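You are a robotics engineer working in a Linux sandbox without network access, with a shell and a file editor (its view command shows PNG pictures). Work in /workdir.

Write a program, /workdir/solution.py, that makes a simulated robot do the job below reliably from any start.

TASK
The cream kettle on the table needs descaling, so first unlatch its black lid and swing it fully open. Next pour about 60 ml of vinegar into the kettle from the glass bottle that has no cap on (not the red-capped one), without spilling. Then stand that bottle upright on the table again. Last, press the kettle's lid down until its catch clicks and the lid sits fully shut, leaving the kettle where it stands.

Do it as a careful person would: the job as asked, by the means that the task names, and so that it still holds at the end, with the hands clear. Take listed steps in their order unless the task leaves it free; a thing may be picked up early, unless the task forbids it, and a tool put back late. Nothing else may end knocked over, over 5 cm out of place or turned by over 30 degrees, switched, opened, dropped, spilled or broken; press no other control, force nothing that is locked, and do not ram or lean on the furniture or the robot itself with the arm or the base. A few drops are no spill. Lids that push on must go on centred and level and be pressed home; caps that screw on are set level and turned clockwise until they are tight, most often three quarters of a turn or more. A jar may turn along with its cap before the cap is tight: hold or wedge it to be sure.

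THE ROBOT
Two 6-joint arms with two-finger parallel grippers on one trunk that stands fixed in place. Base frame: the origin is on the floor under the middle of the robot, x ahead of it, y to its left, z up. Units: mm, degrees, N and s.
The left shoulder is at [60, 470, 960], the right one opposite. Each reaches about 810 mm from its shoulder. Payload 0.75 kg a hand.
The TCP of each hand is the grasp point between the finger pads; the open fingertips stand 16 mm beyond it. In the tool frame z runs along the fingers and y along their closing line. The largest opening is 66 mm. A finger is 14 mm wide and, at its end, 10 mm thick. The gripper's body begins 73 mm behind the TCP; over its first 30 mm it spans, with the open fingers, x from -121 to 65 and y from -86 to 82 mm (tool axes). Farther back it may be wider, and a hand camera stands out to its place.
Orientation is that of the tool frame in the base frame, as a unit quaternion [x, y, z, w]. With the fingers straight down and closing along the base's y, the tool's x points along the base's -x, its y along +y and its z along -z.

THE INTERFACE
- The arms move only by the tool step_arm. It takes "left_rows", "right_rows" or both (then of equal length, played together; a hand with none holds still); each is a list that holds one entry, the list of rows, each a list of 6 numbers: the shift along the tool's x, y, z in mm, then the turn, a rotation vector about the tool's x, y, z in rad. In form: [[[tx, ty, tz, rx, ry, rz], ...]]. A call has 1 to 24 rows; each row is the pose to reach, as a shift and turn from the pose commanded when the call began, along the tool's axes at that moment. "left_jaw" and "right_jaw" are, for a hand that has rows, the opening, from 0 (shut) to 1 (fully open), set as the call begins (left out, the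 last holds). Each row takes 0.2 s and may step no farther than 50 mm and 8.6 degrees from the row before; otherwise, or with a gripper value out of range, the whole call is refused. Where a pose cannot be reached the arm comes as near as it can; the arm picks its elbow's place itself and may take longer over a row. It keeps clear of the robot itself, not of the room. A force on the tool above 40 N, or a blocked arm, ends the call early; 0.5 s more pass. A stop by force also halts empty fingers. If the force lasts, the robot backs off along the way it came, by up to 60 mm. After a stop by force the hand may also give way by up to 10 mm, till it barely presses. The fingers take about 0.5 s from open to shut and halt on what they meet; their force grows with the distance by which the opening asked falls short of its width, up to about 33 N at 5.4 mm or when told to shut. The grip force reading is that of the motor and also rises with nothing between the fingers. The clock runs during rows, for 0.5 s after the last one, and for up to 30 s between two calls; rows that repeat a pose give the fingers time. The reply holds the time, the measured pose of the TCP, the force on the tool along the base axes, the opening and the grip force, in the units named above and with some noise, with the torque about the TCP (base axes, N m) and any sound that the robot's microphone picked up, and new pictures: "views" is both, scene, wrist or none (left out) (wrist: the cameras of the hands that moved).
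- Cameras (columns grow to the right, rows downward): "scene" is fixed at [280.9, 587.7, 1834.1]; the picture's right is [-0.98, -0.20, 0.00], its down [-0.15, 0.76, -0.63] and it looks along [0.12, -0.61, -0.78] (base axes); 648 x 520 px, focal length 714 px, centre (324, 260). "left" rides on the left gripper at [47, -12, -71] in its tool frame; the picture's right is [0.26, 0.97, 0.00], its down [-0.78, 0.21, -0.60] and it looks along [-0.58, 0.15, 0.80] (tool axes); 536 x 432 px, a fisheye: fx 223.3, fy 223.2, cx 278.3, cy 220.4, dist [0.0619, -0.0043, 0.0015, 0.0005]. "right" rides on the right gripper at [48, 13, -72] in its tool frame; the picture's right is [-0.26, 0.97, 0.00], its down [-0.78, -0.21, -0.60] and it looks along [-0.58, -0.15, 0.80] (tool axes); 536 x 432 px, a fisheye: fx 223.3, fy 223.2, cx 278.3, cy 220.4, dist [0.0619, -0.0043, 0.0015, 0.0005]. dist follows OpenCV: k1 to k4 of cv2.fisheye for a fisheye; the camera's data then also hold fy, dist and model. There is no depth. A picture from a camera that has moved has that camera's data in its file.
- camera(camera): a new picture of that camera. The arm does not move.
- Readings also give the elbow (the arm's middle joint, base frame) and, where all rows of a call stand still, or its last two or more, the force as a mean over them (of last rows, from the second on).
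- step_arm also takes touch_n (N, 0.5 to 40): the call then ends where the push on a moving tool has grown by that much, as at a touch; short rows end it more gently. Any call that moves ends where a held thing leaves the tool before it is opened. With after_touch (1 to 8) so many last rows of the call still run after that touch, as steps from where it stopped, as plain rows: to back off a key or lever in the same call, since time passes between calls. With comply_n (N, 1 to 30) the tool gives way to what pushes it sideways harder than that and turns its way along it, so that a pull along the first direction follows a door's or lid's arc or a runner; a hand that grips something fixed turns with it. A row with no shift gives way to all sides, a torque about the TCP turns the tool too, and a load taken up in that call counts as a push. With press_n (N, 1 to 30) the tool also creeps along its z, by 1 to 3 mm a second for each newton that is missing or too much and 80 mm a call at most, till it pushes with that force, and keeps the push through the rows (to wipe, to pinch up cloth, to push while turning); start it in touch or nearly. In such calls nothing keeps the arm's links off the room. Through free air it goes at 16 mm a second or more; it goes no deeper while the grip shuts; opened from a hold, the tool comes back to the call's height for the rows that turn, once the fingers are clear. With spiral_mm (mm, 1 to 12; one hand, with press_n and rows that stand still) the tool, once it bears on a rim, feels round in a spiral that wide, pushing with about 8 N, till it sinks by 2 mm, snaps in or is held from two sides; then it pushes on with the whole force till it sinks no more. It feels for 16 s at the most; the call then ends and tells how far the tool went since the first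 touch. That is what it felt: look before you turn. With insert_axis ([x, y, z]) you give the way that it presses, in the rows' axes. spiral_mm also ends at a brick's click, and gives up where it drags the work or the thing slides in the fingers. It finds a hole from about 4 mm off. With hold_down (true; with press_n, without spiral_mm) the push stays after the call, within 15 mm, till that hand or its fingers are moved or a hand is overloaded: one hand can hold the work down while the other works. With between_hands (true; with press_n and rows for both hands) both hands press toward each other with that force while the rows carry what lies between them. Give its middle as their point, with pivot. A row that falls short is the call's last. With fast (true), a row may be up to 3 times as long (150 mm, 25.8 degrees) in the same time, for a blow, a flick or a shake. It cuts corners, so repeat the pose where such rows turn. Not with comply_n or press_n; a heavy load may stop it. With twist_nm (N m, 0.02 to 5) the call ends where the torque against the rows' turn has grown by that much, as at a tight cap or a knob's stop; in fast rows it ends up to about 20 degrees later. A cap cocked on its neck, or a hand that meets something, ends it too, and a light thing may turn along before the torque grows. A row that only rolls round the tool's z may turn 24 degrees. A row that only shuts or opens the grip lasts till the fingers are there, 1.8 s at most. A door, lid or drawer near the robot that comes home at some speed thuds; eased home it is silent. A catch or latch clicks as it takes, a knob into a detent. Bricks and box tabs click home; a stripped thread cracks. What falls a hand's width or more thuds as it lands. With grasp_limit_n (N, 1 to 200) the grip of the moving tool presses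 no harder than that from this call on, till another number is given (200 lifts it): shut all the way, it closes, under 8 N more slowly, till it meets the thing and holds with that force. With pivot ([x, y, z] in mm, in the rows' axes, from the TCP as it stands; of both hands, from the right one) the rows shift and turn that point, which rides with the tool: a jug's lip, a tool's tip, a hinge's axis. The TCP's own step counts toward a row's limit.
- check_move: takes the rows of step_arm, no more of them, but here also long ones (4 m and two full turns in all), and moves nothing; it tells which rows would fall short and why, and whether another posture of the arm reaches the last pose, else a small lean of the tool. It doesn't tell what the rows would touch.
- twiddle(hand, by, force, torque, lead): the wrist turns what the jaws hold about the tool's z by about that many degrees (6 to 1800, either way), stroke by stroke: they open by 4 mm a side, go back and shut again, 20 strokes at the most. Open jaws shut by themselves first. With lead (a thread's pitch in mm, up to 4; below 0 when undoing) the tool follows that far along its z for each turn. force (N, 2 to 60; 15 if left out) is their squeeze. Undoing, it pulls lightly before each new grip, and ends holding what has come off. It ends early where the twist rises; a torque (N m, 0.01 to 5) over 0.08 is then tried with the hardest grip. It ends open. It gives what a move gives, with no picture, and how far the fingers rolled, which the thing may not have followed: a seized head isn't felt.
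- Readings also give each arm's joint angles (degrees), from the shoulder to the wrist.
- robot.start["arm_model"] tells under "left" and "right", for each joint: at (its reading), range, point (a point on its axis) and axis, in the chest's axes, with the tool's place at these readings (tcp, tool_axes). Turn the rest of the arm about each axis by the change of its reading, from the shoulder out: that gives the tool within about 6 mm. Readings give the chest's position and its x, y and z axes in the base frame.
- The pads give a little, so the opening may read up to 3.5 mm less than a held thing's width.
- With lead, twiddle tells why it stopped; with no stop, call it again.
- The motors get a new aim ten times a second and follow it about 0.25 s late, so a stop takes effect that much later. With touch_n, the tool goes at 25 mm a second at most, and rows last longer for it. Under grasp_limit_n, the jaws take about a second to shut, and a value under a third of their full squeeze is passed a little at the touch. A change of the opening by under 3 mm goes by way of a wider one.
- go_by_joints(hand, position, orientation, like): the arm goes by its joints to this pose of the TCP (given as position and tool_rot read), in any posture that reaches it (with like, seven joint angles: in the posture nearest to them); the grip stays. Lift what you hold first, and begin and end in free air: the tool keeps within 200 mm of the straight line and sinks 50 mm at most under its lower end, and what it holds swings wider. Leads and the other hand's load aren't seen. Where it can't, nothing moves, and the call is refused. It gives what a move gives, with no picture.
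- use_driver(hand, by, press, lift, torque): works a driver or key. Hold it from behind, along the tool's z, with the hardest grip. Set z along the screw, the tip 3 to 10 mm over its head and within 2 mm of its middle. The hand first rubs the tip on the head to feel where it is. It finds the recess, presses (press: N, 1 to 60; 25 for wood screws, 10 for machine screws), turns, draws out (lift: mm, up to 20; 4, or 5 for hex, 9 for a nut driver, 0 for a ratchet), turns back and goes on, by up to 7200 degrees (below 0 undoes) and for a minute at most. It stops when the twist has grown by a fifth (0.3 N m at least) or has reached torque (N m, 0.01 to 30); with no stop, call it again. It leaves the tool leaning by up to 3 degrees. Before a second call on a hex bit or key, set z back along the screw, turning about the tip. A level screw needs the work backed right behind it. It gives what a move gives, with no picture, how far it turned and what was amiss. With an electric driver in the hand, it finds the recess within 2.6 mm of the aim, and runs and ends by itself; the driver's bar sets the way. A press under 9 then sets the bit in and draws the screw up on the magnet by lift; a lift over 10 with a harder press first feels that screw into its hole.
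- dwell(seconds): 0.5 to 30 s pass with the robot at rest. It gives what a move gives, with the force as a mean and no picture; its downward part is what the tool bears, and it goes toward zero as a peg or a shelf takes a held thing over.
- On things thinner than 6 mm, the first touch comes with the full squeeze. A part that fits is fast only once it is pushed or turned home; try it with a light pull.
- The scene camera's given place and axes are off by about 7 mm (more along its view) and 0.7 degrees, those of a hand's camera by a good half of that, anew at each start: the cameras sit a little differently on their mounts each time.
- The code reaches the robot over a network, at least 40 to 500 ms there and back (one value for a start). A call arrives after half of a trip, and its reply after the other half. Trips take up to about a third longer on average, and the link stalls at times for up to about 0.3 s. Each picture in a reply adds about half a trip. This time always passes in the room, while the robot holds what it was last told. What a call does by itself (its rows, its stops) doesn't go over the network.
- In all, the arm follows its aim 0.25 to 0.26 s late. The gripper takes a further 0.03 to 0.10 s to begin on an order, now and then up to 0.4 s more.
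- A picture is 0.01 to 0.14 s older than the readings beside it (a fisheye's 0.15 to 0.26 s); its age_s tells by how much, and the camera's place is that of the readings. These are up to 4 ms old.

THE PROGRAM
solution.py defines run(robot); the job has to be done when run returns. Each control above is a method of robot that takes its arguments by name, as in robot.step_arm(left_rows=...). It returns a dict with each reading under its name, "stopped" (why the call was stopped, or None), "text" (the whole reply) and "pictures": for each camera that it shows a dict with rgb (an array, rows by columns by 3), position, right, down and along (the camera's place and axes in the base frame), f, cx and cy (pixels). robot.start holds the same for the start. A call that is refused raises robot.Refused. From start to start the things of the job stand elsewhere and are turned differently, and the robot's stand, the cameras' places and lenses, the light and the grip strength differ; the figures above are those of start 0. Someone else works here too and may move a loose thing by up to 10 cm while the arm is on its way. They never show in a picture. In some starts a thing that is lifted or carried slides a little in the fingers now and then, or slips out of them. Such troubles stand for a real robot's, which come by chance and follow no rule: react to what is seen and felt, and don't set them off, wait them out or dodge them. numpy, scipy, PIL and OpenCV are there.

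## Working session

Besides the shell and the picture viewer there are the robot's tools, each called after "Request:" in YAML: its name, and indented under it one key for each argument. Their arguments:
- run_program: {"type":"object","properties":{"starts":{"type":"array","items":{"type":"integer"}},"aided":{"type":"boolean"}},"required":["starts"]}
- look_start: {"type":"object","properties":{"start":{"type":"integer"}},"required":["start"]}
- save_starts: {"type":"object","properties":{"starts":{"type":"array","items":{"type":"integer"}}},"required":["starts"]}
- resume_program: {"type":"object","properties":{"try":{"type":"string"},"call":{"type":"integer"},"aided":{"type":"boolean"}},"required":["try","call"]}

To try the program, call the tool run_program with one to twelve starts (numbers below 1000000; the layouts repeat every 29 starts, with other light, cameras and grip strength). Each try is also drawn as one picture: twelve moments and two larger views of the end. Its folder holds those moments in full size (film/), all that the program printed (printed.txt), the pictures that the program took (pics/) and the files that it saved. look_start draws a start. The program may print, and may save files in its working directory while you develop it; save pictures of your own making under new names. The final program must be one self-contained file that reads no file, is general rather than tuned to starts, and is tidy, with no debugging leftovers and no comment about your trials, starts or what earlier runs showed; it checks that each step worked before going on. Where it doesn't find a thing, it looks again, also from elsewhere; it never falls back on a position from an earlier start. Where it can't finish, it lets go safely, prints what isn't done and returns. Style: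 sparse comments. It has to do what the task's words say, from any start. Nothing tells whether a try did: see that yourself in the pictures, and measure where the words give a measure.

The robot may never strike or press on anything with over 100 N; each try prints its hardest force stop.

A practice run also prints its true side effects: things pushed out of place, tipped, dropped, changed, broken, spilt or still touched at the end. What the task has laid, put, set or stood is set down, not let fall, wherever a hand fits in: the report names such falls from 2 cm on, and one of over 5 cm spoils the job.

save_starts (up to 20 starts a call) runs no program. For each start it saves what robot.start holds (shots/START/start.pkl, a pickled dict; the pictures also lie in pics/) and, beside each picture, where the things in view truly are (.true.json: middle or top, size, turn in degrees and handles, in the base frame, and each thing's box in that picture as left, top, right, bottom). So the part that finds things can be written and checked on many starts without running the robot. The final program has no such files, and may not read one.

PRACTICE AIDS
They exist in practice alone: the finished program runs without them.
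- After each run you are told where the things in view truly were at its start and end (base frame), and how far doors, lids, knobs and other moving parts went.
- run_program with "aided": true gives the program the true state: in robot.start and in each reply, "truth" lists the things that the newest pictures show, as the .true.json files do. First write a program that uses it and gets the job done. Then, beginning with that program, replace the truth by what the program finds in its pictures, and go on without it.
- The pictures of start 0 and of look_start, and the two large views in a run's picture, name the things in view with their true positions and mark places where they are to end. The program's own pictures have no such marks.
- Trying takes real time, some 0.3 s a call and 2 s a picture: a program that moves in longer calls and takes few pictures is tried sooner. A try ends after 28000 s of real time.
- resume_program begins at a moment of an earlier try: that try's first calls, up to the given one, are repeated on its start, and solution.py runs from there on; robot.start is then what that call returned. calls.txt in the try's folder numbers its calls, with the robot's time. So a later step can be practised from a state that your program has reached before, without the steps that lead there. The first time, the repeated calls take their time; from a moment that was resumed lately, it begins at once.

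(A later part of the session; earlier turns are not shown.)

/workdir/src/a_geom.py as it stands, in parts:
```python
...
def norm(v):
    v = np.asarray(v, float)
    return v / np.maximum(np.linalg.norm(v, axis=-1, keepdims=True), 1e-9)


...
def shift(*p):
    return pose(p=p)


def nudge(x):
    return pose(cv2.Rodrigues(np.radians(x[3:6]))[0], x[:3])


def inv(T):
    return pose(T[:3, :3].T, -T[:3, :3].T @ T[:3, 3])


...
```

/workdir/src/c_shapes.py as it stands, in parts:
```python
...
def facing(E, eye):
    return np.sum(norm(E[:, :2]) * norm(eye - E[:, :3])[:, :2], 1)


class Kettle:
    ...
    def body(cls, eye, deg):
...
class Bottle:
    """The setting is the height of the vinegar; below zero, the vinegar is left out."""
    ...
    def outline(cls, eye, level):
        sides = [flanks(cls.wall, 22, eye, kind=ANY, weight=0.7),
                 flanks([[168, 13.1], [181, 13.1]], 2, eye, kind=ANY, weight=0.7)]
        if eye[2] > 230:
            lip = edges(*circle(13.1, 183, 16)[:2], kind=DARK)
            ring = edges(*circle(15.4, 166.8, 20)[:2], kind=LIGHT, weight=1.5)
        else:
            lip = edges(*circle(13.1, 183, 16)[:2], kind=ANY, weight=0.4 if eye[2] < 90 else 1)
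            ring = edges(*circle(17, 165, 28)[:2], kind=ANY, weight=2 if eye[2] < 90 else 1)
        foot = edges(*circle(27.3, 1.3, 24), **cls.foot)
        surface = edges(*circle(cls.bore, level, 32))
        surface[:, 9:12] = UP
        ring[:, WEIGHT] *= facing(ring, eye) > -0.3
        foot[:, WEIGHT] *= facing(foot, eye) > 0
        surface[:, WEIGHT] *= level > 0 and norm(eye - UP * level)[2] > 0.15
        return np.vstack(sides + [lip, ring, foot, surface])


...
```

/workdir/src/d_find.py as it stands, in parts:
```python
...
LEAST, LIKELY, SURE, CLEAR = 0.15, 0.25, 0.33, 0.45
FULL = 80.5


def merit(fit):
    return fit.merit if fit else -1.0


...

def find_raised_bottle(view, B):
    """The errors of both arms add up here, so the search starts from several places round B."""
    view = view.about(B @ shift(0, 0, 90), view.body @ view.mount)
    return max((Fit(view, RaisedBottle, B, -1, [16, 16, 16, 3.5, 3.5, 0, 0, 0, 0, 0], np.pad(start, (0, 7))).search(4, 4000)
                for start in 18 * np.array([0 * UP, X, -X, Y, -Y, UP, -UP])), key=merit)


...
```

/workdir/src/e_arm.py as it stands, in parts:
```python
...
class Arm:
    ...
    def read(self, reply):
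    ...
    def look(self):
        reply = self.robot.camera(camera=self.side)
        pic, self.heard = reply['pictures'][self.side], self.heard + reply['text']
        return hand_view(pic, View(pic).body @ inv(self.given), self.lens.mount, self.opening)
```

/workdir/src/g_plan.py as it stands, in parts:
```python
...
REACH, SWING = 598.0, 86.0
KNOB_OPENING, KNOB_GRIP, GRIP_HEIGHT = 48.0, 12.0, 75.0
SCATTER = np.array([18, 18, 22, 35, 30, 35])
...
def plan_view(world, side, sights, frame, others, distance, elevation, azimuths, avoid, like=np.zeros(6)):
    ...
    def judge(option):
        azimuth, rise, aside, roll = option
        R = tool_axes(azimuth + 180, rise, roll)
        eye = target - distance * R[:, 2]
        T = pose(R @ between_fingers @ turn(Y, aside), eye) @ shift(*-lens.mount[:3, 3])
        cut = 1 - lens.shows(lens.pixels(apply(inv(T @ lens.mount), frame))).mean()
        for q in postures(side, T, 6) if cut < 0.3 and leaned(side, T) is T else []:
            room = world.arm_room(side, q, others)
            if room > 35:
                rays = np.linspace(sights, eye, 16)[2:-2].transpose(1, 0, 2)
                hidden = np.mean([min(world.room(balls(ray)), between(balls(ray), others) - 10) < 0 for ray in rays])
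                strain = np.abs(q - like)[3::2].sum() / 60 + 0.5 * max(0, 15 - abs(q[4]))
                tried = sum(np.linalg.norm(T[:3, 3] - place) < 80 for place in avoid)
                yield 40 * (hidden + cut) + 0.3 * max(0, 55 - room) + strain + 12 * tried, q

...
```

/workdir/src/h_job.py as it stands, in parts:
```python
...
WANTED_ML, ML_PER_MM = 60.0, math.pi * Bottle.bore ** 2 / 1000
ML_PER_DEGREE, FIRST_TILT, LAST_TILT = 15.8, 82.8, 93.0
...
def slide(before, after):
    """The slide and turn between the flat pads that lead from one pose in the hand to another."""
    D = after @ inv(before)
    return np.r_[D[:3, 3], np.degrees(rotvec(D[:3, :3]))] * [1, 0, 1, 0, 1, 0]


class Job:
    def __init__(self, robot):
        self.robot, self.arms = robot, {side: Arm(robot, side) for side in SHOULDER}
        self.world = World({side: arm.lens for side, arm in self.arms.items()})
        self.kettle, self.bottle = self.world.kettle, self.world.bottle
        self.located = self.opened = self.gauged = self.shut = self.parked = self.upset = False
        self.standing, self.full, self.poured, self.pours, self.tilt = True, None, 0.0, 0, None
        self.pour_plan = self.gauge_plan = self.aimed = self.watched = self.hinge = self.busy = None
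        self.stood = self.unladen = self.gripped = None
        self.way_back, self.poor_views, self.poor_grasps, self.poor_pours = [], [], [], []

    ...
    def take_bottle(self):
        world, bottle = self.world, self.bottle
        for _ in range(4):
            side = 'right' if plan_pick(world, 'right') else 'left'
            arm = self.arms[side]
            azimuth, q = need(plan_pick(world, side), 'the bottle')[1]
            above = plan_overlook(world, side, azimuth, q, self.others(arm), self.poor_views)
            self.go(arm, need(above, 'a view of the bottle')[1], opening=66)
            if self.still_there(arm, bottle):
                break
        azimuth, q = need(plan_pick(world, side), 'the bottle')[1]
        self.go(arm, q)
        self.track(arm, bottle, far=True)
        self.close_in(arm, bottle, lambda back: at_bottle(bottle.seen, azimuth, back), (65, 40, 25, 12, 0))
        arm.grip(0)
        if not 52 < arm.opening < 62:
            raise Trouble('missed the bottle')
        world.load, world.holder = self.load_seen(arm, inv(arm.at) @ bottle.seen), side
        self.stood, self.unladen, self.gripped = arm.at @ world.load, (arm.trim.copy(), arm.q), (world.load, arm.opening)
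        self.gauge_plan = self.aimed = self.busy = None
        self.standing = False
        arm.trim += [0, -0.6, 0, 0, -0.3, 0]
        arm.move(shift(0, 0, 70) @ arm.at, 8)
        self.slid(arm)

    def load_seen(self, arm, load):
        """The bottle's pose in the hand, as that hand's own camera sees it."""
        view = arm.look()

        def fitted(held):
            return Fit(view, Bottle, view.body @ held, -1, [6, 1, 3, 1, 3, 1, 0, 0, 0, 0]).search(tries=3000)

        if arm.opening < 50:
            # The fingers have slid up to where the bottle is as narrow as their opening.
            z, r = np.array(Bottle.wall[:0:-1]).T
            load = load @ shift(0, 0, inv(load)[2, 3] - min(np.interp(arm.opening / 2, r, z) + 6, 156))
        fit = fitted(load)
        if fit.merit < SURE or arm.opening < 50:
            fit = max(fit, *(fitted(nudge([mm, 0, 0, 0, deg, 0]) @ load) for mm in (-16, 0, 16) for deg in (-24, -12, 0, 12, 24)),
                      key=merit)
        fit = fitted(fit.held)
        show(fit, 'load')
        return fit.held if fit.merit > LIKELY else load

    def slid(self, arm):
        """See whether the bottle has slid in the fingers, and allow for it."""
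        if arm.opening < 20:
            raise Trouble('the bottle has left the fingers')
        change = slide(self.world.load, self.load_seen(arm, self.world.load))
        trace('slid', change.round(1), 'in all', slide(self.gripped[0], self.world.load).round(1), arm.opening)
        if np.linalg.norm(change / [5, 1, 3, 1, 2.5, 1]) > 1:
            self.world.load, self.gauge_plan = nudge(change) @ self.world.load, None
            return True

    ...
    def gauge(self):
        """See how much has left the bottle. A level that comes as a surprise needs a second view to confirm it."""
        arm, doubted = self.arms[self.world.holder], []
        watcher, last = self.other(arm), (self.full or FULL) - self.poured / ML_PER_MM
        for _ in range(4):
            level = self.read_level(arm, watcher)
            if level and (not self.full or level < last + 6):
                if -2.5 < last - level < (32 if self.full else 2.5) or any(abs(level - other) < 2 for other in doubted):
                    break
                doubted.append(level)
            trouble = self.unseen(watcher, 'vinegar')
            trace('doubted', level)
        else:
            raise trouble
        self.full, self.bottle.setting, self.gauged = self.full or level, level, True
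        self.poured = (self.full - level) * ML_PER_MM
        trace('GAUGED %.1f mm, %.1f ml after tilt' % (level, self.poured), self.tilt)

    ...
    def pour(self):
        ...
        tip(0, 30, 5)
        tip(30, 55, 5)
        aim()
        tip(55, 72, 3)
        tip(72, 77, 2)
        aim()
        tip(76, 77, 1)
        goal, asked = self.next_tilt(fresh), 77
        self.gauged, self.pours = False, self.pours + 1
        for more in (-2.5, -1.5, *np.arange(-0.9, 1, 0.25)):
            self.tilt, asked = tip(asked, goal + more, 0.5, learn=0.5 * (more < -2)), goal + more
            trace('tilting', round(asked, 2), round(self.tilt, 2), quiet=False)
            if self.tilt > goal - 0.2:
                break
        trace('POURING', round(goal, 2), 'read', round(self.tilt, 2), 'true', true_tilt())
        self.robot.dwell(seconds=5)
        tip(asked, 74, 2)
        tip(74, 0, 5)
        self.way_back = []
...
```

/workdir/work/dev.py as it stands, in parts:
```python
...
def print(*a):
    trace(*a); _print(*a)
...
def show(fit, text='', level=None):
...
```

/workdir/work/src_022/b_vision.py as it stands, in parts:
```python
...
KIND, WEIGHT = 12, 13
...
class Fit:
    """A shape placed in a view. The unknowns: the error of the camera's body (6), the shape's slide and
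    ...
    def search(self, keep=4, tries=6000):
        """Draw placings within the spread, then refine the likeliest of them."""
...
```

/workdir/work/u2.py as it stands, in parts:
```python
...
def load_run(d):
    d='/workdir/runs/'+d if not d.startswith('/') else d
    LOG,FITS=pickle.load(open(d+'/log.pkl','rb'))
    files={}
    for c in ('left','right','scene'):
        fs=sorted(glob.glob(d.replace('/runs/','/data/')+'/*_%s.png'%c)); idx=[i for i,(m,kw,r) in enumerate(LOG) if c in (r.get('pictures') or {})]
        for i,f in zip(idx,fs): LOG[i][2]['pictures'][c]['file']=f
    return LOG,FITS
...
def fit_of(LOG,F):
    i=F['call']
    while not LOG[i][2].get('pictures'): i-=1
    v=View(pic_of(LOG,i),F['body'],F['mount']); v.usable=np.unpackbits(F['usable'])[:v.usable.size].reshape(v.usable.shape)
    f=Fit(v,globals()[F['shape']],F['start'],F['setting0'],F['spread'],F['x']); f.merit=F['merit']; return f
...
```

```bash
cd /workdir; python3 - <<'E'
p='src/c_shapes.py'; s=open(p).read()
s=s.replace("""        foot[:, WEIGHT] *= facing(foot, eye) > 0
""","""        foot[:, WEIGHT] *= (facing(foot, eye) > 0) * (np.linalg.norm(eye) > 110)
""")
open(p,'w').write(s)
p='src/d_find.py'; s=open(p).read()
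s=s.replace('''def find_raised_bottle(view, B):''','''def find_held_bottle(view, load, opening):
    """The bottle's pose in the hand, as that hand's own camera sees it. It can slide down and swivel, but not rise."""
    def best(starts):
        fits = [Fit(view, Bottle, view.body @ held, -1, [6, 1, 3, 1, 3, 1, 0, 0, 0, 0]).search(3, 2500) for held in starts]
        return max((fit for fit in fits if inv(fit.held)[2, 3] > GRIP_HEIGHT - 6), key=merit, default=None)

    slides = (0, 17, 34)
    if opening < 50:
        # The fingers have slid up to where the bottle is as narrow as their opening.
        z, r = np.array(Bottle.wall[:0:-1]).T
        load, slides = load @ shift(0, 0, inv(load)[2, 3] - min(np.interp(opening / 2, r, z) + 6, 156)), (-16, 0, 16)
    fit = best(shift(mm, 0, 0) @ load for mm in slides)
    if merit(fit) < SURE + 0.03 or opening < 50:
        fit = max(fit, best(nudge([mm, 0, 0, 0, deg, 0]) @ load for mm in slides for deg in (-24, -12, 12, 24)), key=merit)
    fit = fit and (best([fit.held]) or fit)
    show(fit, 'load')
    return fit.held if merit(fit) > LIKELY else load


def find_raised_bottle(view, B):''')
s=s.replace("FULL = 80.5\n","FULL, GRIP_HEIGHT = 80.5, 75.0\n")
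open(p,'w').write(s)
p='src/g_plan.py'; s=open(p).read()
s=s.replace("KNOB_OPENING, KNOB_GRIP, GRIP_HEIGHT = 48.0, 12.0, 75.0","KNOB_OPENING, KNOB_GRIP = 48.0, 12.0")
s=s.replace("strain + 12 * tried, q","strain + 20 * tried, q")
open(p,'w').write(s)
p='src/h_job.py'; s=open(p).read()
s=s[:s.index("    def load_seen(")]+s[s.index("    def slid("):]
s=s.replace("self.load_seen(arm, inv(arm.at) @ bottle.seen), side","find_held_bottle(arm.look(), inv(arm.at) @ bottle.seen, arm.opening), side")
s=s.replace("self.load_seen(arm, self.world.load))","find_held_bottle(arm.look(), self.world.load, arm.opening))")
s=s.replace("(65, 40, 25, 12, 0)","(65, 40, 25, 12)")
s=s.replace("if -2.5 < last - level < (32 if self.full else 2.5) or","if 0.4 * self.due - 2.5 < last - level < (32 if self.full else 2.5) or")
s=s.replace("""        self.gauged, self.pours = False, self.pours + 1
""","""        self.gauged, self.pours = False, self.pours + 1
        self.due = max(0, goal - (self.tilt or goal)) * ML_PER_DEGREE / ML_PER_MM
""")
s=s.replace("self.standing, self.full, self.poured, self.pours, self.tilt = True, None, 0.0, 0, None","self.standing, self.full, self.poured, self.due, self.pours, self.tilt = True, None, 0.0, 0.0, 0, None")
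open(p,'w').write(s)
E
cd work; cat > t_h3.py <<'E'
from t_g3 import *
import multiprocessing as mp
LAST=[None]
u2.show=lambda f,*a: LAST.__setitem__(0,f)
def one(run):
    LOG,FITS=load_run(run); out=[]; load=None; prevF=None; k=0
    for F in FITS:
        if F['tag']=='track' and F['shape']=='Bottle': prevF=F; load=None
        if F['tag']!='load': continue
        f=fit_of(LOG,F); v=f.view; i=F['call']; side=[c for c in LOG[i][2]['pictures']][0]
        op=next(r[side+'_opening'] for _,_,r in LOG[i::-1] if side+'_opening' in r)
        if load is None:
            g=fit_of(LOG,prevF); load=inv(v.body)@g.view.body@g.held; k=0; h0=None
        k+=1
        if k>6: continue
        t=time.time(); new=find_held_bottle(v,load,op); t=time.time()-t
        ch=slide(load,new)
        if k==1 or np.linalg.norm(ch/[5,1,3,1,2.5,1])>1: load=new
        d=slide(f.held,new)
        out.append((run,i+1,k,merit(LAST[0]),inv(new)[2,3],inv(f.held)[2,3],d[2],d[4],op,t))
    return out
runs=[r for r in sorted(os.listdir('/workdir/runs')) if r>='024' and os.path.exists('/workdir/runs/'+r+'/log.pkl') and r!='029_start34']
with mp.Pool(2) as p: R=sum(p.map(one,runs,1),[])
for r in R:
    if abs(r[4]-r[5])>5 or abs(r[7])>3 or r[3]<0.37: print('%s:%d k%d m%.2f h new %.0f old %.0f dz %.1f drot %.1f op %.0f'%r[:9])
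print(len(R),np.mean([r[-1] for r in R]))
E
export OMP_NUM_THREADS=1 OPENBLAS_NUM_THREADS=1; time python3 t_h3.py
```

```text
024_start26:132 k6 m0.49 h new 82 old 73 dz 1.5 drot -0.8 op 56
024_start27:93 k2 m0.49 h new 145 old 91 dz -17.9 drot 1.7 op 34
024_start27:94 k3 m0.49 h new 145 old 109 dz -24.7 drot 2.1 op 34
024_start27:96 k4 m0.49 h new 147 old 125 dz -25.4 drot -27.8 op 33
025_start26:64 k2 m0.46 h new 72 old 78 dz -0.7 drot 0.5 op 56
028_start39:138 k3 m0.46 h new 80 old 75 dz -0.3 drot -1.0 op 57
030_start119:82 k4 m0.35 h new 79 old 75 dz 1.0 drot -0.1 op 56
030_start124:76 k1 m0.35 h new 73 old 42 dz 3.9 drot -4.3 op 56
030_start124:78 k2 m0.36 h new 74 old 42 dz 3.9 drot -4.7 op 56
030_start124:80 k3 m0.44 h new 79 old 61 dz 1.6 drot -4.0 op 56
030_start124:144 k1 m0.35 h new 80 old 74 dz 0.7 drot -0.5 op 56
030_start124:146 k2 m0.37 h new 79 old 73 dz 1.1 drot -0.7 op 56
030_start124:250 k1 m0.36 h new 82 old 74 dz 0.8 drot -0.3 op 56
030_start124:299 k1 m0.36 h new 80 old 79 dz -0.0 drot -0.2 op 56
030_start124:344 k1 m0.35 h new 72 old 70 dz 0.7 drot 9.9 op 56
030_start124:346 k2 m0.42 h new 79 old 64 dz 2.1 drot -1.8 op 56
250 1.5520366802215577
real	3m37.333s
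user	6m7.502s
sys	0m2.555s
```

```bash
cd /workdir && work/build.sh && python -m pyflakes solution.py; wc -l src/*.py solution.py; cat work/build.sh; cat work/dev.py; cat work/keep.sh; cat work/s.sh
```

```text
   185 src/a_geom.py
   247 src/b_vision.py
   176 src/c_shapes.py
   100 src/d_find.py
   121 src/e_arm.py
   100 src/f_world.py
   263 src/g_plan.py
   546 src/h_job.py
  1803 solution.py
  3541 total
#!/bin/bash
cd /workdir && cat src/[a-y]_*.py work/dev.py "$@" > solution.py && python3 -m py_compile solution.py && python3 -m pyflakes solution.py 2>/dev/null


import pickle, time
np.set_printoptions(suppress=True, linewidth=220)
LOG, SHOTS, CLOCK, FITS = [], [], [0], []
def trace(*a, quiet=False):
    quiet or _print('#%d %ds' % (len(LOG), CLOCK[0]), *a, file=_trace, flush=True)
_print, _trace = print, open('trace.txt', 'w')
def print(*a):
    trace(*a); _print(*a)
def truth(name):
    for _, _, r in LOG[::-1]:
        for t in r.get('truth') or []:
            if t['name'] == name:
                return t
    return {}
COL=[(0,0,255),(0,200,0),(255,0,255),(255,128,0)]
def show(fit, text='', level=None):
    if not fit: return
    if level: fit=copy.copy(fit); fit.setting0=level
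    v=fit.view; E=moved(fit.in_camera(fit.x),fit.outline()); uv,n=v.project(E); ok=v.shows(uv)
    im=(255*(v.rgb[:,:,::-1]/255.)**.75).astype(np.uint8); lo=np.array([0,0]); uv,n,E=uv[ok],n[ok],E[ok]
    if len(uv):
        lo=np.maximum(uv.min(0)-15,0).astype(int); hi=np.minimum(uv.max(0)+15,im.shape[1::-1]).astype(int); im=im[lo[1]:hi[1],lo[0]:hi[0]]
    sc=400/max(im.shape[:2]); im=cv2.resize(im,None,fx=sc,fy=sc,interpolation=cv2.INTER_CUBIC)
    for p,m,k in zip((uv-lo+.5)*sc-.5,n,E[:,KIND]):
        t=np.array([-m[1],m[0]])*2.2
        cv2.line(im,tuple(((p-t)*16).astype(int)),tuple(((p+t)*16).astype(int)),COL[int(k)],1,cv2.LINE_AA,4)
    im=cv2.copyMakeBorder(im,0,max(0,400-im.shape[0]),0,max(0,400-im.shape[1]),0)[:400,:400].copy()
    cv2.putText(im,'%d %s %.2f %.1f'%(len(LOG),text,fit.merit,fit.setting),(4,18),0,0.6,(0,0,255),2,cv2.LINE_AA)
    SHOTS.append(im); FITS.append(dict(call=len(LOG)-1, tag=text, shape=fit.shape.__name__, body=v.body, mount=v.mount, start=fit.start, setting0=fit.setting0, spread=fit.spread, x=fit.x, merit=fit.merit, usable=np.packbits(v.usable), fisheye=v.dist is not None))
    trace('FIT', text, fit.shape.__name__, 'merit %.2f share %.2f support %.0f' % (fit.merit, fit.share, fit.support), 'x', fit.x.round(1), 'setting %.1f' % fit.setting, 'lid', truth('kettle lid').get('now'), truth('kettle').get('centre'), truth('kettle').get('yaw'), truth('kettle').get('tilt'), truth('vinegar bottle').get('centre'), truth('vinegar bottle').get('tilt'))
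class Spy:
    def __init__(self, robot):
        self.robot, self.start, self.Refused = robot, robot.start, robot.Refused
        LOG.append(('start', {}, robot.start))
    def __getattr__(self, name):
        def call(**kw):
            r = getattr(self.robot, name)(**kw)
            LOG.append((name, kw, r)); CLOCK[0] = r.get('clock', CLOCK[0])
            if 'heard' in r['text']: trace('HEARD', [l for l in r['text'].split('\n') if 'heard' in l])
            return r
        return call
def true_tilt():
    t = truth('vinegar bottle')
    if not t: return None
    h = t['foot_top_z'][1] - t['foot_top_z'][0]
    a = np.arange(t['tilt'] - 0.5, t['tilt'] + 0.51, 0.05); r = np.radians(a)
    return t['tilt'], h, round(float(a[np.abs(183 * np.abs(np.cos(r)) + 82 * np.sin(r) - h).argmin()]), 2), t['centre']
def scene_level(v):
    f = max((find_bottle(v, lv) for lv in (55, 80)), key=merit)
    if f:
        f = Fit(v, Bottle, f.place, -1, SCENE_ERROR + [3, 3, 0, 0]).search(); f.setting0 = vinegar_level(f) or -1
    return f
_run = run
def run(robot):
    try:
        robot = Spy(robot); _run(robot)
        v = View(robot.camera(camera='scene')['pictures']['scene']); f = scene_level(v); f0 = scene_level(View(robot.start['pictures']['scene'])); show(f, 'final'); f and trace('FINAL scene level %.1f (%.2f) from %.1f: %.0f ml' % (f.setting, f.merit, f0.setting, (f0.setting - f.setting) * ML_PER_MM))
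    finally:
        slim = lambda r: dict(r, pictures={c: dict(p, rgb=None) for c, p in (r.get('pictures') or {}).items()})
        pickle.dump(([(m, kw, slim(r)) for m, kw, r in LOG], FITS), open('log.pkl', 'wb'))
        for k in range(0, len(SHOTS), 20):
            ims = SHOTS[k:k + 20]; ims += [ims[0] * 0] * (-len(ims) % 5)
            cv2.imwrite('fits%d.jpg' % (k // 20), np.vstack([np.hstack(ims[i:i + 5]) for i in range(0, len(ims), 5)]))
#!/bin/bash
# keep a copy of each run's pictures outside runs/
mkdir -p /workdir/data; for d in /workdir/runs/*/; do n=$(basename $d); if [ -d $d/pics ] && [ ! -d /workdir/data/$n ]; then mkdir /workdir/data/$n; cp $d/pics/*.png /workdir/data/$n/; fi; done
#!/bin/bash
# one-screen summary per try of a run
for d in $(ls -d /workdir/runs/$1_start* | sort -t t -k3 -n); do echo "== $(basename $d)"
grep -E "Trouble|STOPPED|Traceback|Error|Not done|FINAL" $(ls $d/trace.txt 2>/dev/null || ls $d/printed.txt) | cut -c1-150
grep -E "lid plan|pour plan" $(ls $d/trace.txt 2>/dev/null || ls $d/printed.txt) | sed -e 's/^#[0-9]* [0-9]*s //; s/\([0-9]\.[0-9]\)[0-9]*/\1/g; s/  */ /g' | tr '\n' ';'; echo
grep -E "GAUGED|POURING" $(ls $d/trace.txt 2>/dev/null || ls $d/printed.txt) | sed -e 's/.*GAUGED \([0-9.]*\) mm, \([-0-9.]*\) ml.*/[\1mm \2ml]/; s/.*POURING [0-9.]* read \([0-9.]*\) true ([0-9]*, [0-9.]*, \([0-9.]*\),.*/\1(\2)/; s/.*POURING \([0-9.]*\) .*/\1/' | tr '\n' ' '; echo
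done
```

```bash
cd /workdir && cat src/h_job.py
```

```text
# ---- The job ----

WANTED_ML, ML_PER_MM = 60.0, math.pi * Bottle.bore ** 2 / 1000
ML_PER_DEGREE, FIRST_TILT, LAST_TILT = 15.8, 82.8, 93.0
NEAR, FAR = [4, 4, 4, 1.5, 1.5, 1.5, 0, 0, 0], [11, 11, 11, 3, 3, 3, 0, 0, 0]


def need(plan, what):
    if not plan:
        raise Trouble('cannot reach ' + what)
    return plan


def slide(before, after):
    """The slide and turn between the flat pads that lead from one pose in the hand to another."""
    D = after @ inv(before)
    return np.r_[D[:3, 3], np.degrees(rotvec(D[:3, :3]))] * [1, 0, 1, 0, 1, 0]


class Job:
    def __init__(self, robot):
        self.robot, self.arms = robot, {side: Arm(robot, side) for side in SHOULDER}
        self.world = World({side: arm.lens for side, arm in self.arms.items()})
        self.kettle, self.bottle = self.world.kettle, self.world.bottle
        self.located = self.opened = self.gauged = self.shut = self.parked = self.upset = False
        self.standing, self.full, self.poured, self.due, self.pours, self.tilt = True, None, 0.0, 0.0, 0, None
        self.pour_plan = self.gauge_plan = self.aimed = self.watched = self.hinge = self.busy = None
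        self.stood = self.unladen = self.gripped = None
        self.way_back, self.poor_views, self.poor_grasps, self.poor_pours = [], [], [], []

    def other(self, arm):
        return self.arms['left' if arm.side == 'right' else 'right']

    def others(self, arm):
        return self.world.whole_arm(self.other(arm).side, self.other(arm).q)

    def go(self, arm, q, **options):
        for last_try in (False, False, True):
            if not options and np.abs(q - arm.q).max() < 2:
                return
            qs = timed(route(self.world, arm.side, arm.q, q, self.others(arm)))
            with contextlib.suppress(() if last_try else Astray):
                return arm.run(qs, **options)

    def park(self):
        for arm in sorted(self.arms.values(), key=lambda arm: -arm.at[2, 3]):
            if arm.side != self.world.holder:
                self.go(arm, arm.home)

    # Looking

    def scene(self):
        return View(self.robot.camera(camera='scene')['pictures']['scene'])

    def views(self):
        """Pictures of the table, from more and more places."""
        yield self.scene()
        for x, y, z, azimuth, dip in ((300, 330, 1240, 35, 65), (330, 130, 1220, 50, 55), (200, 200, 1220, 10, 55)):
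            for arm in self.arms.values():
                sign = 1 if arm.side == 'left' else -1
                if not self.world.holder or arm.side != self.world.holder and y > 300:
                    self.go(arm, postures(arm.side, pose(tool_axes(-sign * azimuth, dip), [x, sign * y, z]))[0])
                    yield arm.look()
                    self.go(arm, arm.home)
            yield self.scene()

    def locate(self):
        missing = [self.kettle] + [self.bottle] * (not self.world.holder)
        for view in self.views():
            for thing in missing[:]:
                if thing is self.kettle:
                    fit = max(find_kettle(view, 0.0), find_kettle(view, OPEN), key=merit)
                else:
                    fit = find_bottle(view, thing.setting)
                    if merit(fit) < SURE:
                        fit = max(fit, *(find_bottle(view, thing.setting - less) for less in (9, 18, 27)), key=merit)
                show(fit, 'locate')
                if merit(fit) > SURE:
                    thing.place = fit.place
                    thing.setting = lid_seen(fit, thing.setting) if thing is self.kettle else fit.setting0
                    missing.remove(thing)
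            if not missing:
                self.located, self.standing = True, not self.world.holder
                return self.park()
        raise Trouble('cannot find the ' + missing[0].shape.name)

    def unseen(self, arm, what):
        """Note the place as a poor one to look from, and drop the plan that led there."""
        self.poor_views.append(arm.at[:3, 3])
        if self.gauged:
            self.pour_plan = None
        else:
            self.gauge_plan = None
        return Unseen('the %s hand cannot see the %s' % (arm.side, what))

    def sight(self, arm, thing, vouched=False):
        """The first look from a new posture. The thing may have been moved, unless the other hand has just seen it."""
        view, is_kettle = arm.look(), thing is self.kettle
        fit = Fit(view, thing.shape, thing.place, thing.setting, HAND_ERROR + [14, 14, 1.5 * is_kettle, 0]).search(6, 9000)
        show(fit, 'sight')
        if fit.merit < CLEAR and not vouched:
            find = find_kettle if is_kettle else find_bottle
            fit = max(fit, find(view, thing.setting, thing.place[:2, 3] + [[-135], [135]]), key=merit)
            show(fit, 'wide')
        if fit.merit < (LEAST if vouched else LIKELY if is_kettle else SURE):
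            raise self.unseen(arm, thing.shape.name)
        thing.place, thing.seen = fit.place, view.body @ fit.held
        if is_kettle and not vouched and lid_seen(fit, thing.setting) != thing.setting:
            thing.setting = OPEN - thing.setting
            raise Trouble('the lid is not as it was left')
        if not is_kettle and capped(fit):
            raise Trouble('that bottle has a cap on')

    def still_there(self, arm, thing):
        before = thing.place
        self.sight(arm, thing)
        return gap(before, thing.place)[0] < 45

    def track(self, arm, thing, far=False):
        """Look again at a thing whose place is nearly known; far is for a first look after a long move."""
        view, places = arm.look(), [thing.seen]
        if far:
            places.append(view.body @ Fit(view, thing.shape, thing.seen, thing.setting, [*FAR, 0]).search(8, 12000).held)
        fit = max((Fit(view, thing.shape, place, thing.setting, [*NEAR, 0]).search() for place in places), key=merit)
        show(fit, 'track')
        if fit.merit < (LEAST if thing is self.kettle else 0.3):
            raise Trouble('lost sight of the ' + thing.shape.name)
        thing.seen = view.body @ fit.held

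    def close_in(self, arm, thing, target, stops):
        """Approach along the fingers, looking at each stop; target gives the pose so far short of the thing."""
        self.busy = arm
        for back in stops:
            arm.move(target(back), 10 if back < 30 else 20, within=1.5 if back < 30 else 3)
            self.track(arm, thing)
        if gap(arm.at, target(0))[0] > 2:
            arm.move(target(0), 8, within=2)

    def back_off(self, arm, opening, mm):
        if arm.opening < opening - 2:
            arm.relax()
            arm.grip(opening)
        for step in (35, mm - 35):
            arm.move(leaned(arm.side, arm.at @ shift(0, 0, -step)), 12)
        self.busy = None

    # The lid

    def take_knob(self):
        """One hand takes the knob while the other watches the kettle."""
        world, kettle = self.world, self.kettle
        for _ in range(5):
            cost, (side, how, qs) = need(plan_lid(world, kettle.setting, self.poor_grasps), 'the knob')
            trace('lid plan', cost, side, how)
            arm, watcher = self.arms[side], self.other(self.arms[side])
            self.park()
            self.go(watcher, need(plan_lid_watch(world, side, watcher.side, qs, self.poor_views), 'a view of the lid')[1])
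            if not self.still_there(watcher, kettle):
                continue
            self.poor_grasps.append(forward(side, qs[0])[0][:3, 3])
            self.go(arm, qs[0], opening=KNOB_OPENING)
            if not self.still_there(watcher, kettle):
                continue
            self.watched = kettle.seen
            self.sight(arm, kettle, vouched=True)
            plan = plan_lid(world, kettle.setting, [], [(side, how)])
            if plan and plan[0] < cost + 8:
                break
        else:
            raise Trouble('no steady way to the knob')
        # The open lid falls at a nudge, so the fingers keep farther from it.
        grasp = shift(0, 0, 2.5 * (kettle.setting > 40)) @ knob_grasp(*how)
        self.close_in(arm, kettle, lambda back: at_knob(side, kettle.seen, grasp, kettle.setting, back), (45, 22, 0))
        arm.grip(0, KNOB_GRIP)
        if not 17 < arm.opening < 28:
            raise Trouble('missed the knob')
        return arm, grasp

    def watch_lid(self, watcher, lid, held=True):
        """The lid's angle as the watching hand sees it now; also notes where the hinge is. Let go, it is open or shut."""
        view, spread = watcher.look(), [3, 3, 2, 1, 1, 2.5, 0, 0, 0, 4]
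        view = view.about(self.watched @ shift(0, 0, 80), view.body @ view.mount)
        fit = Fit(view, Kettle, self.watched, lid, spread).search()
        if not held and lid_seen(fit, lid) != lid:
            fit = Fit(view, Kettle, self.watched, OPEN - lid, spread).search()
        show(fit, 'watch')
        if fit.merit < LIKELY:
            raise self.unseen(watcher, 'lid')
        pot = Fit(view, Pot, self.watched, fit.setting0, spread, fit.x).refine((4, 3, 3, 2, 2))
        self.hinge = apply(inv(self.watched) @ view.body @ pot.held, HINGE)
        return fit.setting

    def swing(self, arm, grasp, end):
        """Carry the knob round the hinge. The readings drift on the way, so each step starts from what is seen."""
        kettle, lid = self.kettle, self.kettle.setting
        knob = apply(inv(arm.at) @ kettle.seen @ lid_frame(lid), KNOB)
        offset = inv(at_knob(arm.side, kettle.seen, grasp, lid)) @ arm.at
        self.watch_lid(self.other(arm), lid)
        rest = self.hinge
        for _ in range(13):
            lid, gained = kettle.setting, kettle.setting - lid
            if lid > OPEN - (7 if gained < 2 else 1.5) if end > 40 else lid < 3.5:
                return
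            K = shift(*apply(arm.at, knob) - apply(kettle.seen @ lid_frame(lid), KNOB)) @ kettle.seen
            steps, path = math.ceil(abs(end - lid) / 13), []
            dragged = (self.hinge - rest) * (steps > 1)
            for s in np.linspace(0, 1, 7)[1:]:
                deg = lid + s * (end - lid) / steps
                R = (at_knob(arm.side, K, grasp, deg) @ offset)[:3, :3]
                path.append(leaned(arm.side, pose(R, apply(K, apply(lid_frame(deg), KNOB) - 0.5 * s * dragged) - R @ knob)))
            arm.glide(path, learn=0)
            meant = np.clip(deg, 0, OPEN)
            seen = self.watch_lid(self.other(arm), meant)
            kettle.setting = min(seen, meant + 2) if end > 40 else max(seen, meant - 2)
            trace('swung', round(meant), 'seen', round(seen, 1), 'dragged', (self.hinge - rest).round(1), arm.opening, truth('kettle lid').get('now'), [truth('kettle').get(k) for k in ('centre', 'yaw', 'tilt')])
            if arm.opening < 12 or abs(seen - meant) > 20:
                break
        raise Trouble('the lid does not follow the hand')

    def let_go_of_knob(self, arm, lid):
        """Returns the lid's angle as seen afterwards. A finger caught under the knob would drag the kettle along."""
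        arm.relax()
        for force in (5, 2) if lid else ():
            arm.grip(0, force)
            trace('eased', force, arm.opening)
        start, rest = arm.at, self.hinge
        for opening, aside in ((56, 0), (66, 9), (66, -9)):
            arm.grip(opening)
            trace('let go', (inv(start) @ arm.at)[:3, 3].round(1))
            for back in (0, 28)[not aside:]:
                arm.move(leaned(arm.side, start @ shift(0, aside, -back)), 8)
            with contextlib.suppress(Unseen):
                self.watch_lid(self.other(arm), lid, held=False)
                if np.linalg.norm(self.hinge - rest) < 10:
                    break
            arm.move(start, 8)
        self.back_off(arm, opening, 45)
        lid = self.watch_lid(self.other(arm), lid, held=False)
        self.kettle.setting, self.located = OPEN * (lid > 40), False
        return lid

    def open_lid(self):
        arm, grasp = self.take_knob()
        self.swing(arm, grasp, SWING)
        arm.heard = ''
        if self.let_go_of_knob(arm, OPEN) < OPEN - 8 or 'click' in arm.heard:
            raise Trouble('the lid did not stay open')
        self.opened, self.poor_grasps = True, []
        self.park()

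    def shut_lid(self):
        arm, grasp = self.take_knob()
        arm.heard, was_open = '', self.kettle.setting > 40
        self.swing(arm, grasp, -1.0)
        rest = arm.aim
        with contextlib.suppress(Overload):
            for depth in range(1, 13 if was_open else 7):
                clicked = 'click' in arm.heard
                arm.send([shift(0, 0, -3 * depth) @ rest] * 2)
                trace('press', depth, arm.at[:3, 3].round(1), arm.force, truth('kettle lid').get('now'))
                if clicked and depth >= 3:
                    break
        if self.let_go_of_knob(arm, 0.0) > 3 or was_open and 'click' not in arm.heard:
            raise Trouble('the catch did not take')
        self.shut = True

    # The bottle

    def take_bottle(self):
        world, bottle = self.world, self.bottle
        for _ in range(4):
            side = 'right' if plan_pick(world, 'right') else 'left'
            arm = self.arms[side]
            azimuth, q = need(plan_pick(world, side), 'the bottle')[1]
            above = plan_overlook(world, side, azimuth, q, self.others(arm), self.poor_views)
            self.go(arm, need(above, 'a view of the bottle')[1], opening=66)
            if self.still_there(arm, bottle):
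                break
        azimuth, q = need(plan_pick(world, side), 'the bottle')[1]
        self.go(arm, q)
        self.track(arm, bottle, far=True)
        self.close_in(arm, bottle, lambda back: at_bottle(bottle.seen, azimuth, back), (65, 40, 25, 12))
        arm.grip(0)
        if not 52 < arm.opening < 62:
            raise Trouble('missed the bottle')
        world.load, world.holder = find_held_bottle(arm.look(), inv(arm.at) @ bottle.seen, arm.opening), side
        self.stood, self.unladen, self.gripped = arm.at @ world.load, (arm.trim.copy(), arm.q), (world.load, arm.opening)
        self.gauge_plan = self.aimed = self.busy = None
        self.standing = False
        arm.trim += [0, -0.6, 0, 0, -0.3, 0]
        arm.move(shift(0, 0, 70) @ arm.at, 8)
        self.slid(arm)

    def slid(self, arm):
        """See whether the bottle has slid in the fingers, and allow for it."""
        if arm.opening < 20:
            raise Trouble('the bottle has left the fingers')
        change = slide(self.world.load, find_held_bottle(arm.look(), self.world.load, arm.opening))
        trace('slid', change.round(1), 'in all', slide(self.gripped[0], self.world.load).round(1), arm.opening)
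        if np.linalg.norm(change / [5, 1, 3, 1, 2.5, 1]) > 1:
            self.world.load, self.gauge_plan = nudge(change) @ self.world.load, None
            return True

    def barely_held(self):
        return self.arms[self.world.holder].opening < self.gripped[1] - 3

    def needs_new_grip(self):
        return self.barely_held() or self.gauged and np.any(np.abs(slide(self.gripped[0], self.world.load))[::2] > [15, 10, 10])

    def read_level(self, arm, watcher):
        """Hold the bottle upright before the other hand's camera."""
        world = self.world
        for _ in range(3):
            self.gauge_plan = self.gauge_plan or plan_gauge(world, arm.side, watcher.side, self.poor_views)
            holding, watching = need(self.gauge_plan, 'a view of the vinegar')[1]
            self.go(arm, holding)
            if not self.slid(arm):
                break
        self.go(watcher, watching)
        fit = find_raised_bottle(watcher.look(), arm.at @ world.load)
        show(fit, 'gauge', vinegar_level(fit))
        return vinegar_level(fit) if fit.merit > CLEAR else None

    def gauge(self):
        """See how much has left the bottle. A level that comes as a surprise needs a second view to confirm it."""
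        arm, doubted = self.arms[self.world.holder], []
        watcher, last = self.other(arm), (self.full or FULL) - self.poured / ML_PER_MM
        for _ in range(4):
            level = self.read_level(arm, watcher)
            if level and (not self.full or level < last + 6):
                if 0.4 * self.due - 2.5 < last - level < (32 if self.full else 2.5) or any(abs(level - other) < 2 for other in doubted):
                    break
                doubted.append(level)
            trouble = self.unseen(watcher, 'vinegar')
            trace('doubted', level)
        else:
            raise trouble
        self.full, self.bottle.setting, self.gauged = self.full or level, level, True
        self.poured = (self.full - level) * ML_PER_MM
        trace('GAUGED %.1f mm, %.1f ml after tilt' % (level, self.poured), self.tilt)

    def take_aim(self, arm, watcher):
        """The other hand sees the bottle and the kettle together, which tells where the kettle is for this arm."""
        view, K, B = watcher.look(), self.kettle.place, arm.at @ self.world.load
        kettle = Fit(view, Kettle, self.watched, OPEN, [*NEAR, 0]).search()
        expected = K @ inv(self.aimed) @ B
        view = view.about(expected @ shift(0, 0, 120), K @ inv(kettle.in_camera(kettle.x)))
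        bottle = Fit(view, Bottle, expected, -1, [9, 9, 9, 2.5, 2.5, 0, 0, 0, 0, 0]).search()
        show(kettle, 'aim')
        show(bottle, 'aim')
        if min(kettle.merit, bottle.merit) < LIKELY:
            raise self.unseen(watcher, 'bottle over the kettle')
        trace('AIM tilt', round(math.degrees(math.acos(min(1, (inv(K) @ view.body @ bottle.held)[2, 2]))), 1), 'true', true_tilt())
        return B @ inv(view.body @ bottle.held) @ K

    def get_ready_to_pour(self, arm, watcher):
        """Post the other hand, see that the kettle is where the plan has it, and bring the bottle beside it."""
        world, kettle = self.world, self.kettle
        for _ in range(4):
            if not self.pour_plan or self.pour_plan[0] is not arm:
                how, qs = need(plan_pour(world, arm.side, arm.q, self.poor_pours), 'the kettle with the bottle')[1]
                watch = plan_watch(world, arm.side, watcher.side, how, qs, self.poor_views)
                self.pour_plan = arm, how, qs[0], need(watch, 'a view of the kettle')[1], kettle.place
                self.aimed = self.tilt = None
                trace('pour plan', how, qs[0].round(), watch[0])
            _, how, q, watching, planned = self.pour_plan
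            self.go(watcher, watching)
            place, seen = kettle.place, self.watched
            self.sight(watcher, kettle)
            self.watched = kettle.seen
            if self.aimed is not None and gap(seen, kettle.seen)[0] < 7:
                kettle.place = place
                break
            self.aimed = None
            if gap(planned, kettle.place)[0] < 20:
                break
            self.pour_plan = None
        else:
            raise Trouble('the kettle does not stay put')
        self.go(arm, q)
        return how

    def next_tilt(self, fresh):
        """A fresh aim may be some degrees off, so its first tilt errs on the dry side."""
        if self.tilt is None:
            return FIRST_TILT
        tilt = self.tilt + (WANTED_ML + 0.5 - self.poured) / ML_PER_DEGREE
        return max(FIRST_TILT, tilt - 1.8) if fresh else tilt

    def pour(self):
        """Tip the bottle a little farther than last time, and let it run till it stops."""
        world, arm = self.world, self.arms[self.world.holder]
        watcher = self.other(arm)
        how, fresh = self.get_ready_to_pour(arm, watcher), self.aimed is None
        if fresh:
            self.aimed = self.kettle.place

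        def tip(start, end, step, **options):
            tilts = np.linspace(start, end, math.ceil(abs(end - start) / step) + 1)[1:]
            arm.glide([pouring(self.aimed, world.load, how, tilt) for tilt in tilts], **options)
            self.way_back.append(arm.q)
            return math.degrees(math.acos(min(1, (inv(self.aimed) @ arm.at @ world.load)[2, 2])))

        def aim():
            self.slid(arm)
            seen, lip = self.take_aim(arm, watcher), arm.at @ world.load @ shift(0, 0, 183)
            miss = (lip - self.aimed @ inv(seen) @ lip)[:3, 3]
            trace('aim moves', miss.round(1), round(gap(seen, self.aimed)[1], 1))
            # Once pouring has begun the angles stay as they are, for each dose builds on the last one's tilt.
            self.aimed = seen if fresh else shift(*miss * np.clip(np.linalg.norm(miss) / 6 - 1, 0, 1)) @ self.aimed

        if fresh:
            aim()
        arm.move(pouring(self.aimed, world.load, how, 0), 10)
        self.way_back = [arm.q]
        tip(0, 30, 5)
        tip(30, 55, 5)
        aim()
        tip(55, 72, 3)
        tip(72, 77, 2)
        aim()
        tip(76, 77, 1)
        goal, asked = self.next_tilt(fresh), 77
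        self.gauged, self.pours = False, self.pours + 1
        self.due = max(0, goal - (self.tilt or goal)) * ML_PER_DEGREE / ML_PER_MM
        for more in (-2.5, -1.5, *np.arange(-0.9, 1, 0.25)):
            self.tilt, asked = tip(asked, goal + more, 0.5, learn=0.5 * (more < -2)), goal + more
            trace('tilting', round(asked, 2), round(self.tilt, 2), quiet=False)
            if self.tilt > goal - 0.2:
                break
        trace('POURING', round(goal, 2), 'read', round(self.tilt, 2), 'true', true_tilt())
        self.robot.dwell(seconds=5)
        tip(asked, 74, 2)
        tip(74, 0, 5)
        self.way_back = []

    def try_pour(self):
        """A way of pouring that the arm cannot keep to is not tried again."""
        try:
            self.pour()
        except (Astray, Overload):
            if self.pour_plan:
                self.poor_pours.append(self.pour_plan[2])
            self.pour_plan = None
            raise

    def stand_bottle(self):
        """Bring the bottle back to where it stood, and lower it till the hand no longer follows."""
        world, arm = self.world, self.arms[self.world.holder]
        trim, q = self.unladen
        self.park()
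        self.slid(arm)
        x, y, height = (arm.at @ world.load - self.stood)[:3, 3]
        if math.hypot(x, y) < 30 and height < 25:
            down = shift(x, y, 0) @ self.stood @ inv(world.load)
        else:
            height = 35 if self.barely_held() else 20
            above = postures(arm.side, shift(0, 0, height + 40) @ self.stood @ inv(world.load))
            self.go(arm, nearest(need(above, 'the place of the bottle'), q))
            self.slid(arm)
            down = self.stood @ inv(world.load)
            arm.move(shift(0, 0, height + 12) @ down, 10, within=3)
        arm.move(shift(0, 0, height) @ down, 4)
        for asked in np.arange(height - 3, -70, -3):
            arm.glide([shift(0, 0, asked) @ down], learn=0)
            reached = arm.at[2, 3] - down[2, 3]
            if reached - asked > 6 + min(max(0, reached - 4) / 2, 7):
                break
        else:
            raise Trouble('the bottle does not come to stand')
        trace('set down', asked, (arm.at - down)[:3, 3].round(1), arm.force, truth('vinegar bottle'))
        self.bottle.seen, self.busy, world.holder, arm.trim = arm.at @ world.load, arm, None, trim
        self.back_off(arm, 66, 90)
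        self.track(arm, self.bottle, far=True)
        self.standing, self.located = True, False
        self.park()

    # The whole

    def enough(self):
        return self.gauged and self.poured > WANTED_ML - 6

    def recover(self):
        """Right the bottle or let go, and clear the view."""
        world, way, self.way_back = self.world, self.way_back[::-1], []
        self.located = False
        if world.holder:
            self.arms[world.holder].read(self.robot.dwell(seconds=1))
        if world.holder and self.arms[world.holder].opening < 20:
            self.busy, world.holder = self.arms[world.holder], None
        elif way:
            arm = self.arms[world.holder]
            start = np.abs(np.array(way) - arm.q).max(1).argmin()
            arm.run(timed([arm.q] + way[start + 1:] + way[-1:], 0.6))
        if self.busy:
            arm, self.busy = self.busy, None
            self.back_off(arm, 66, 80)
        self.kettle.setting = OPEN * (self.kettle.setting > 75)
        self.park()
        self.upset = False

    def leave(self):
        self.park()
        self.parked = True

    def next_step(self):
        if self.upset:
            return self.recover
        if self.shut or self.gauged and not self.enough() and (self.pours >= 9 or (self.tilt or 0) > LAST_TILT):
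            return None
        if not self.located:
            return self.locate
        if not self.world.holder:
            return self.shut_lid if self.enough() else self.open_lid if self.kettle.setting < 40 else self.take_bottle
        if self.enough() or self.kettle.setting < 40 or self.needs_new_grip():
            return self.stand_bottle
        return self.try_pour if self.gauged else self.gauge

    def last_step(self):
        if self.upset:
            return self.recover
        return self.stand_bottle if self.world.holder else None if self.parked else self.leave

    def work(self, choose, patience):
        while patience and choose():
            try:
                trace('STEP', choose().__name__)
                choose()()
            except Trouble as trouble:
                print('Trouble:', trouble)
                self.upset, patience = True, patience - 1

    def undone(self):
        checks = {'opening the lid': self.opened or self.pours, 'pouring (%.0f ml measured)' % self.poured: self.enough(),
                  'standing the bottle': self.standing, 'shutting the lid': self.shut, 'clearing the hands': self.parked}
        return [what for what, done in checks.items() if not done]


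def run(robot):
    job = Job(robot)
    job.work(job.next_step, 10)
    job.work(job.last_step, 4)
    undone = job.undone()
    print('Not done: ' + ', '.join(undone) if undone else 'Done; poured about %.0f ml.' % job.poured)
```

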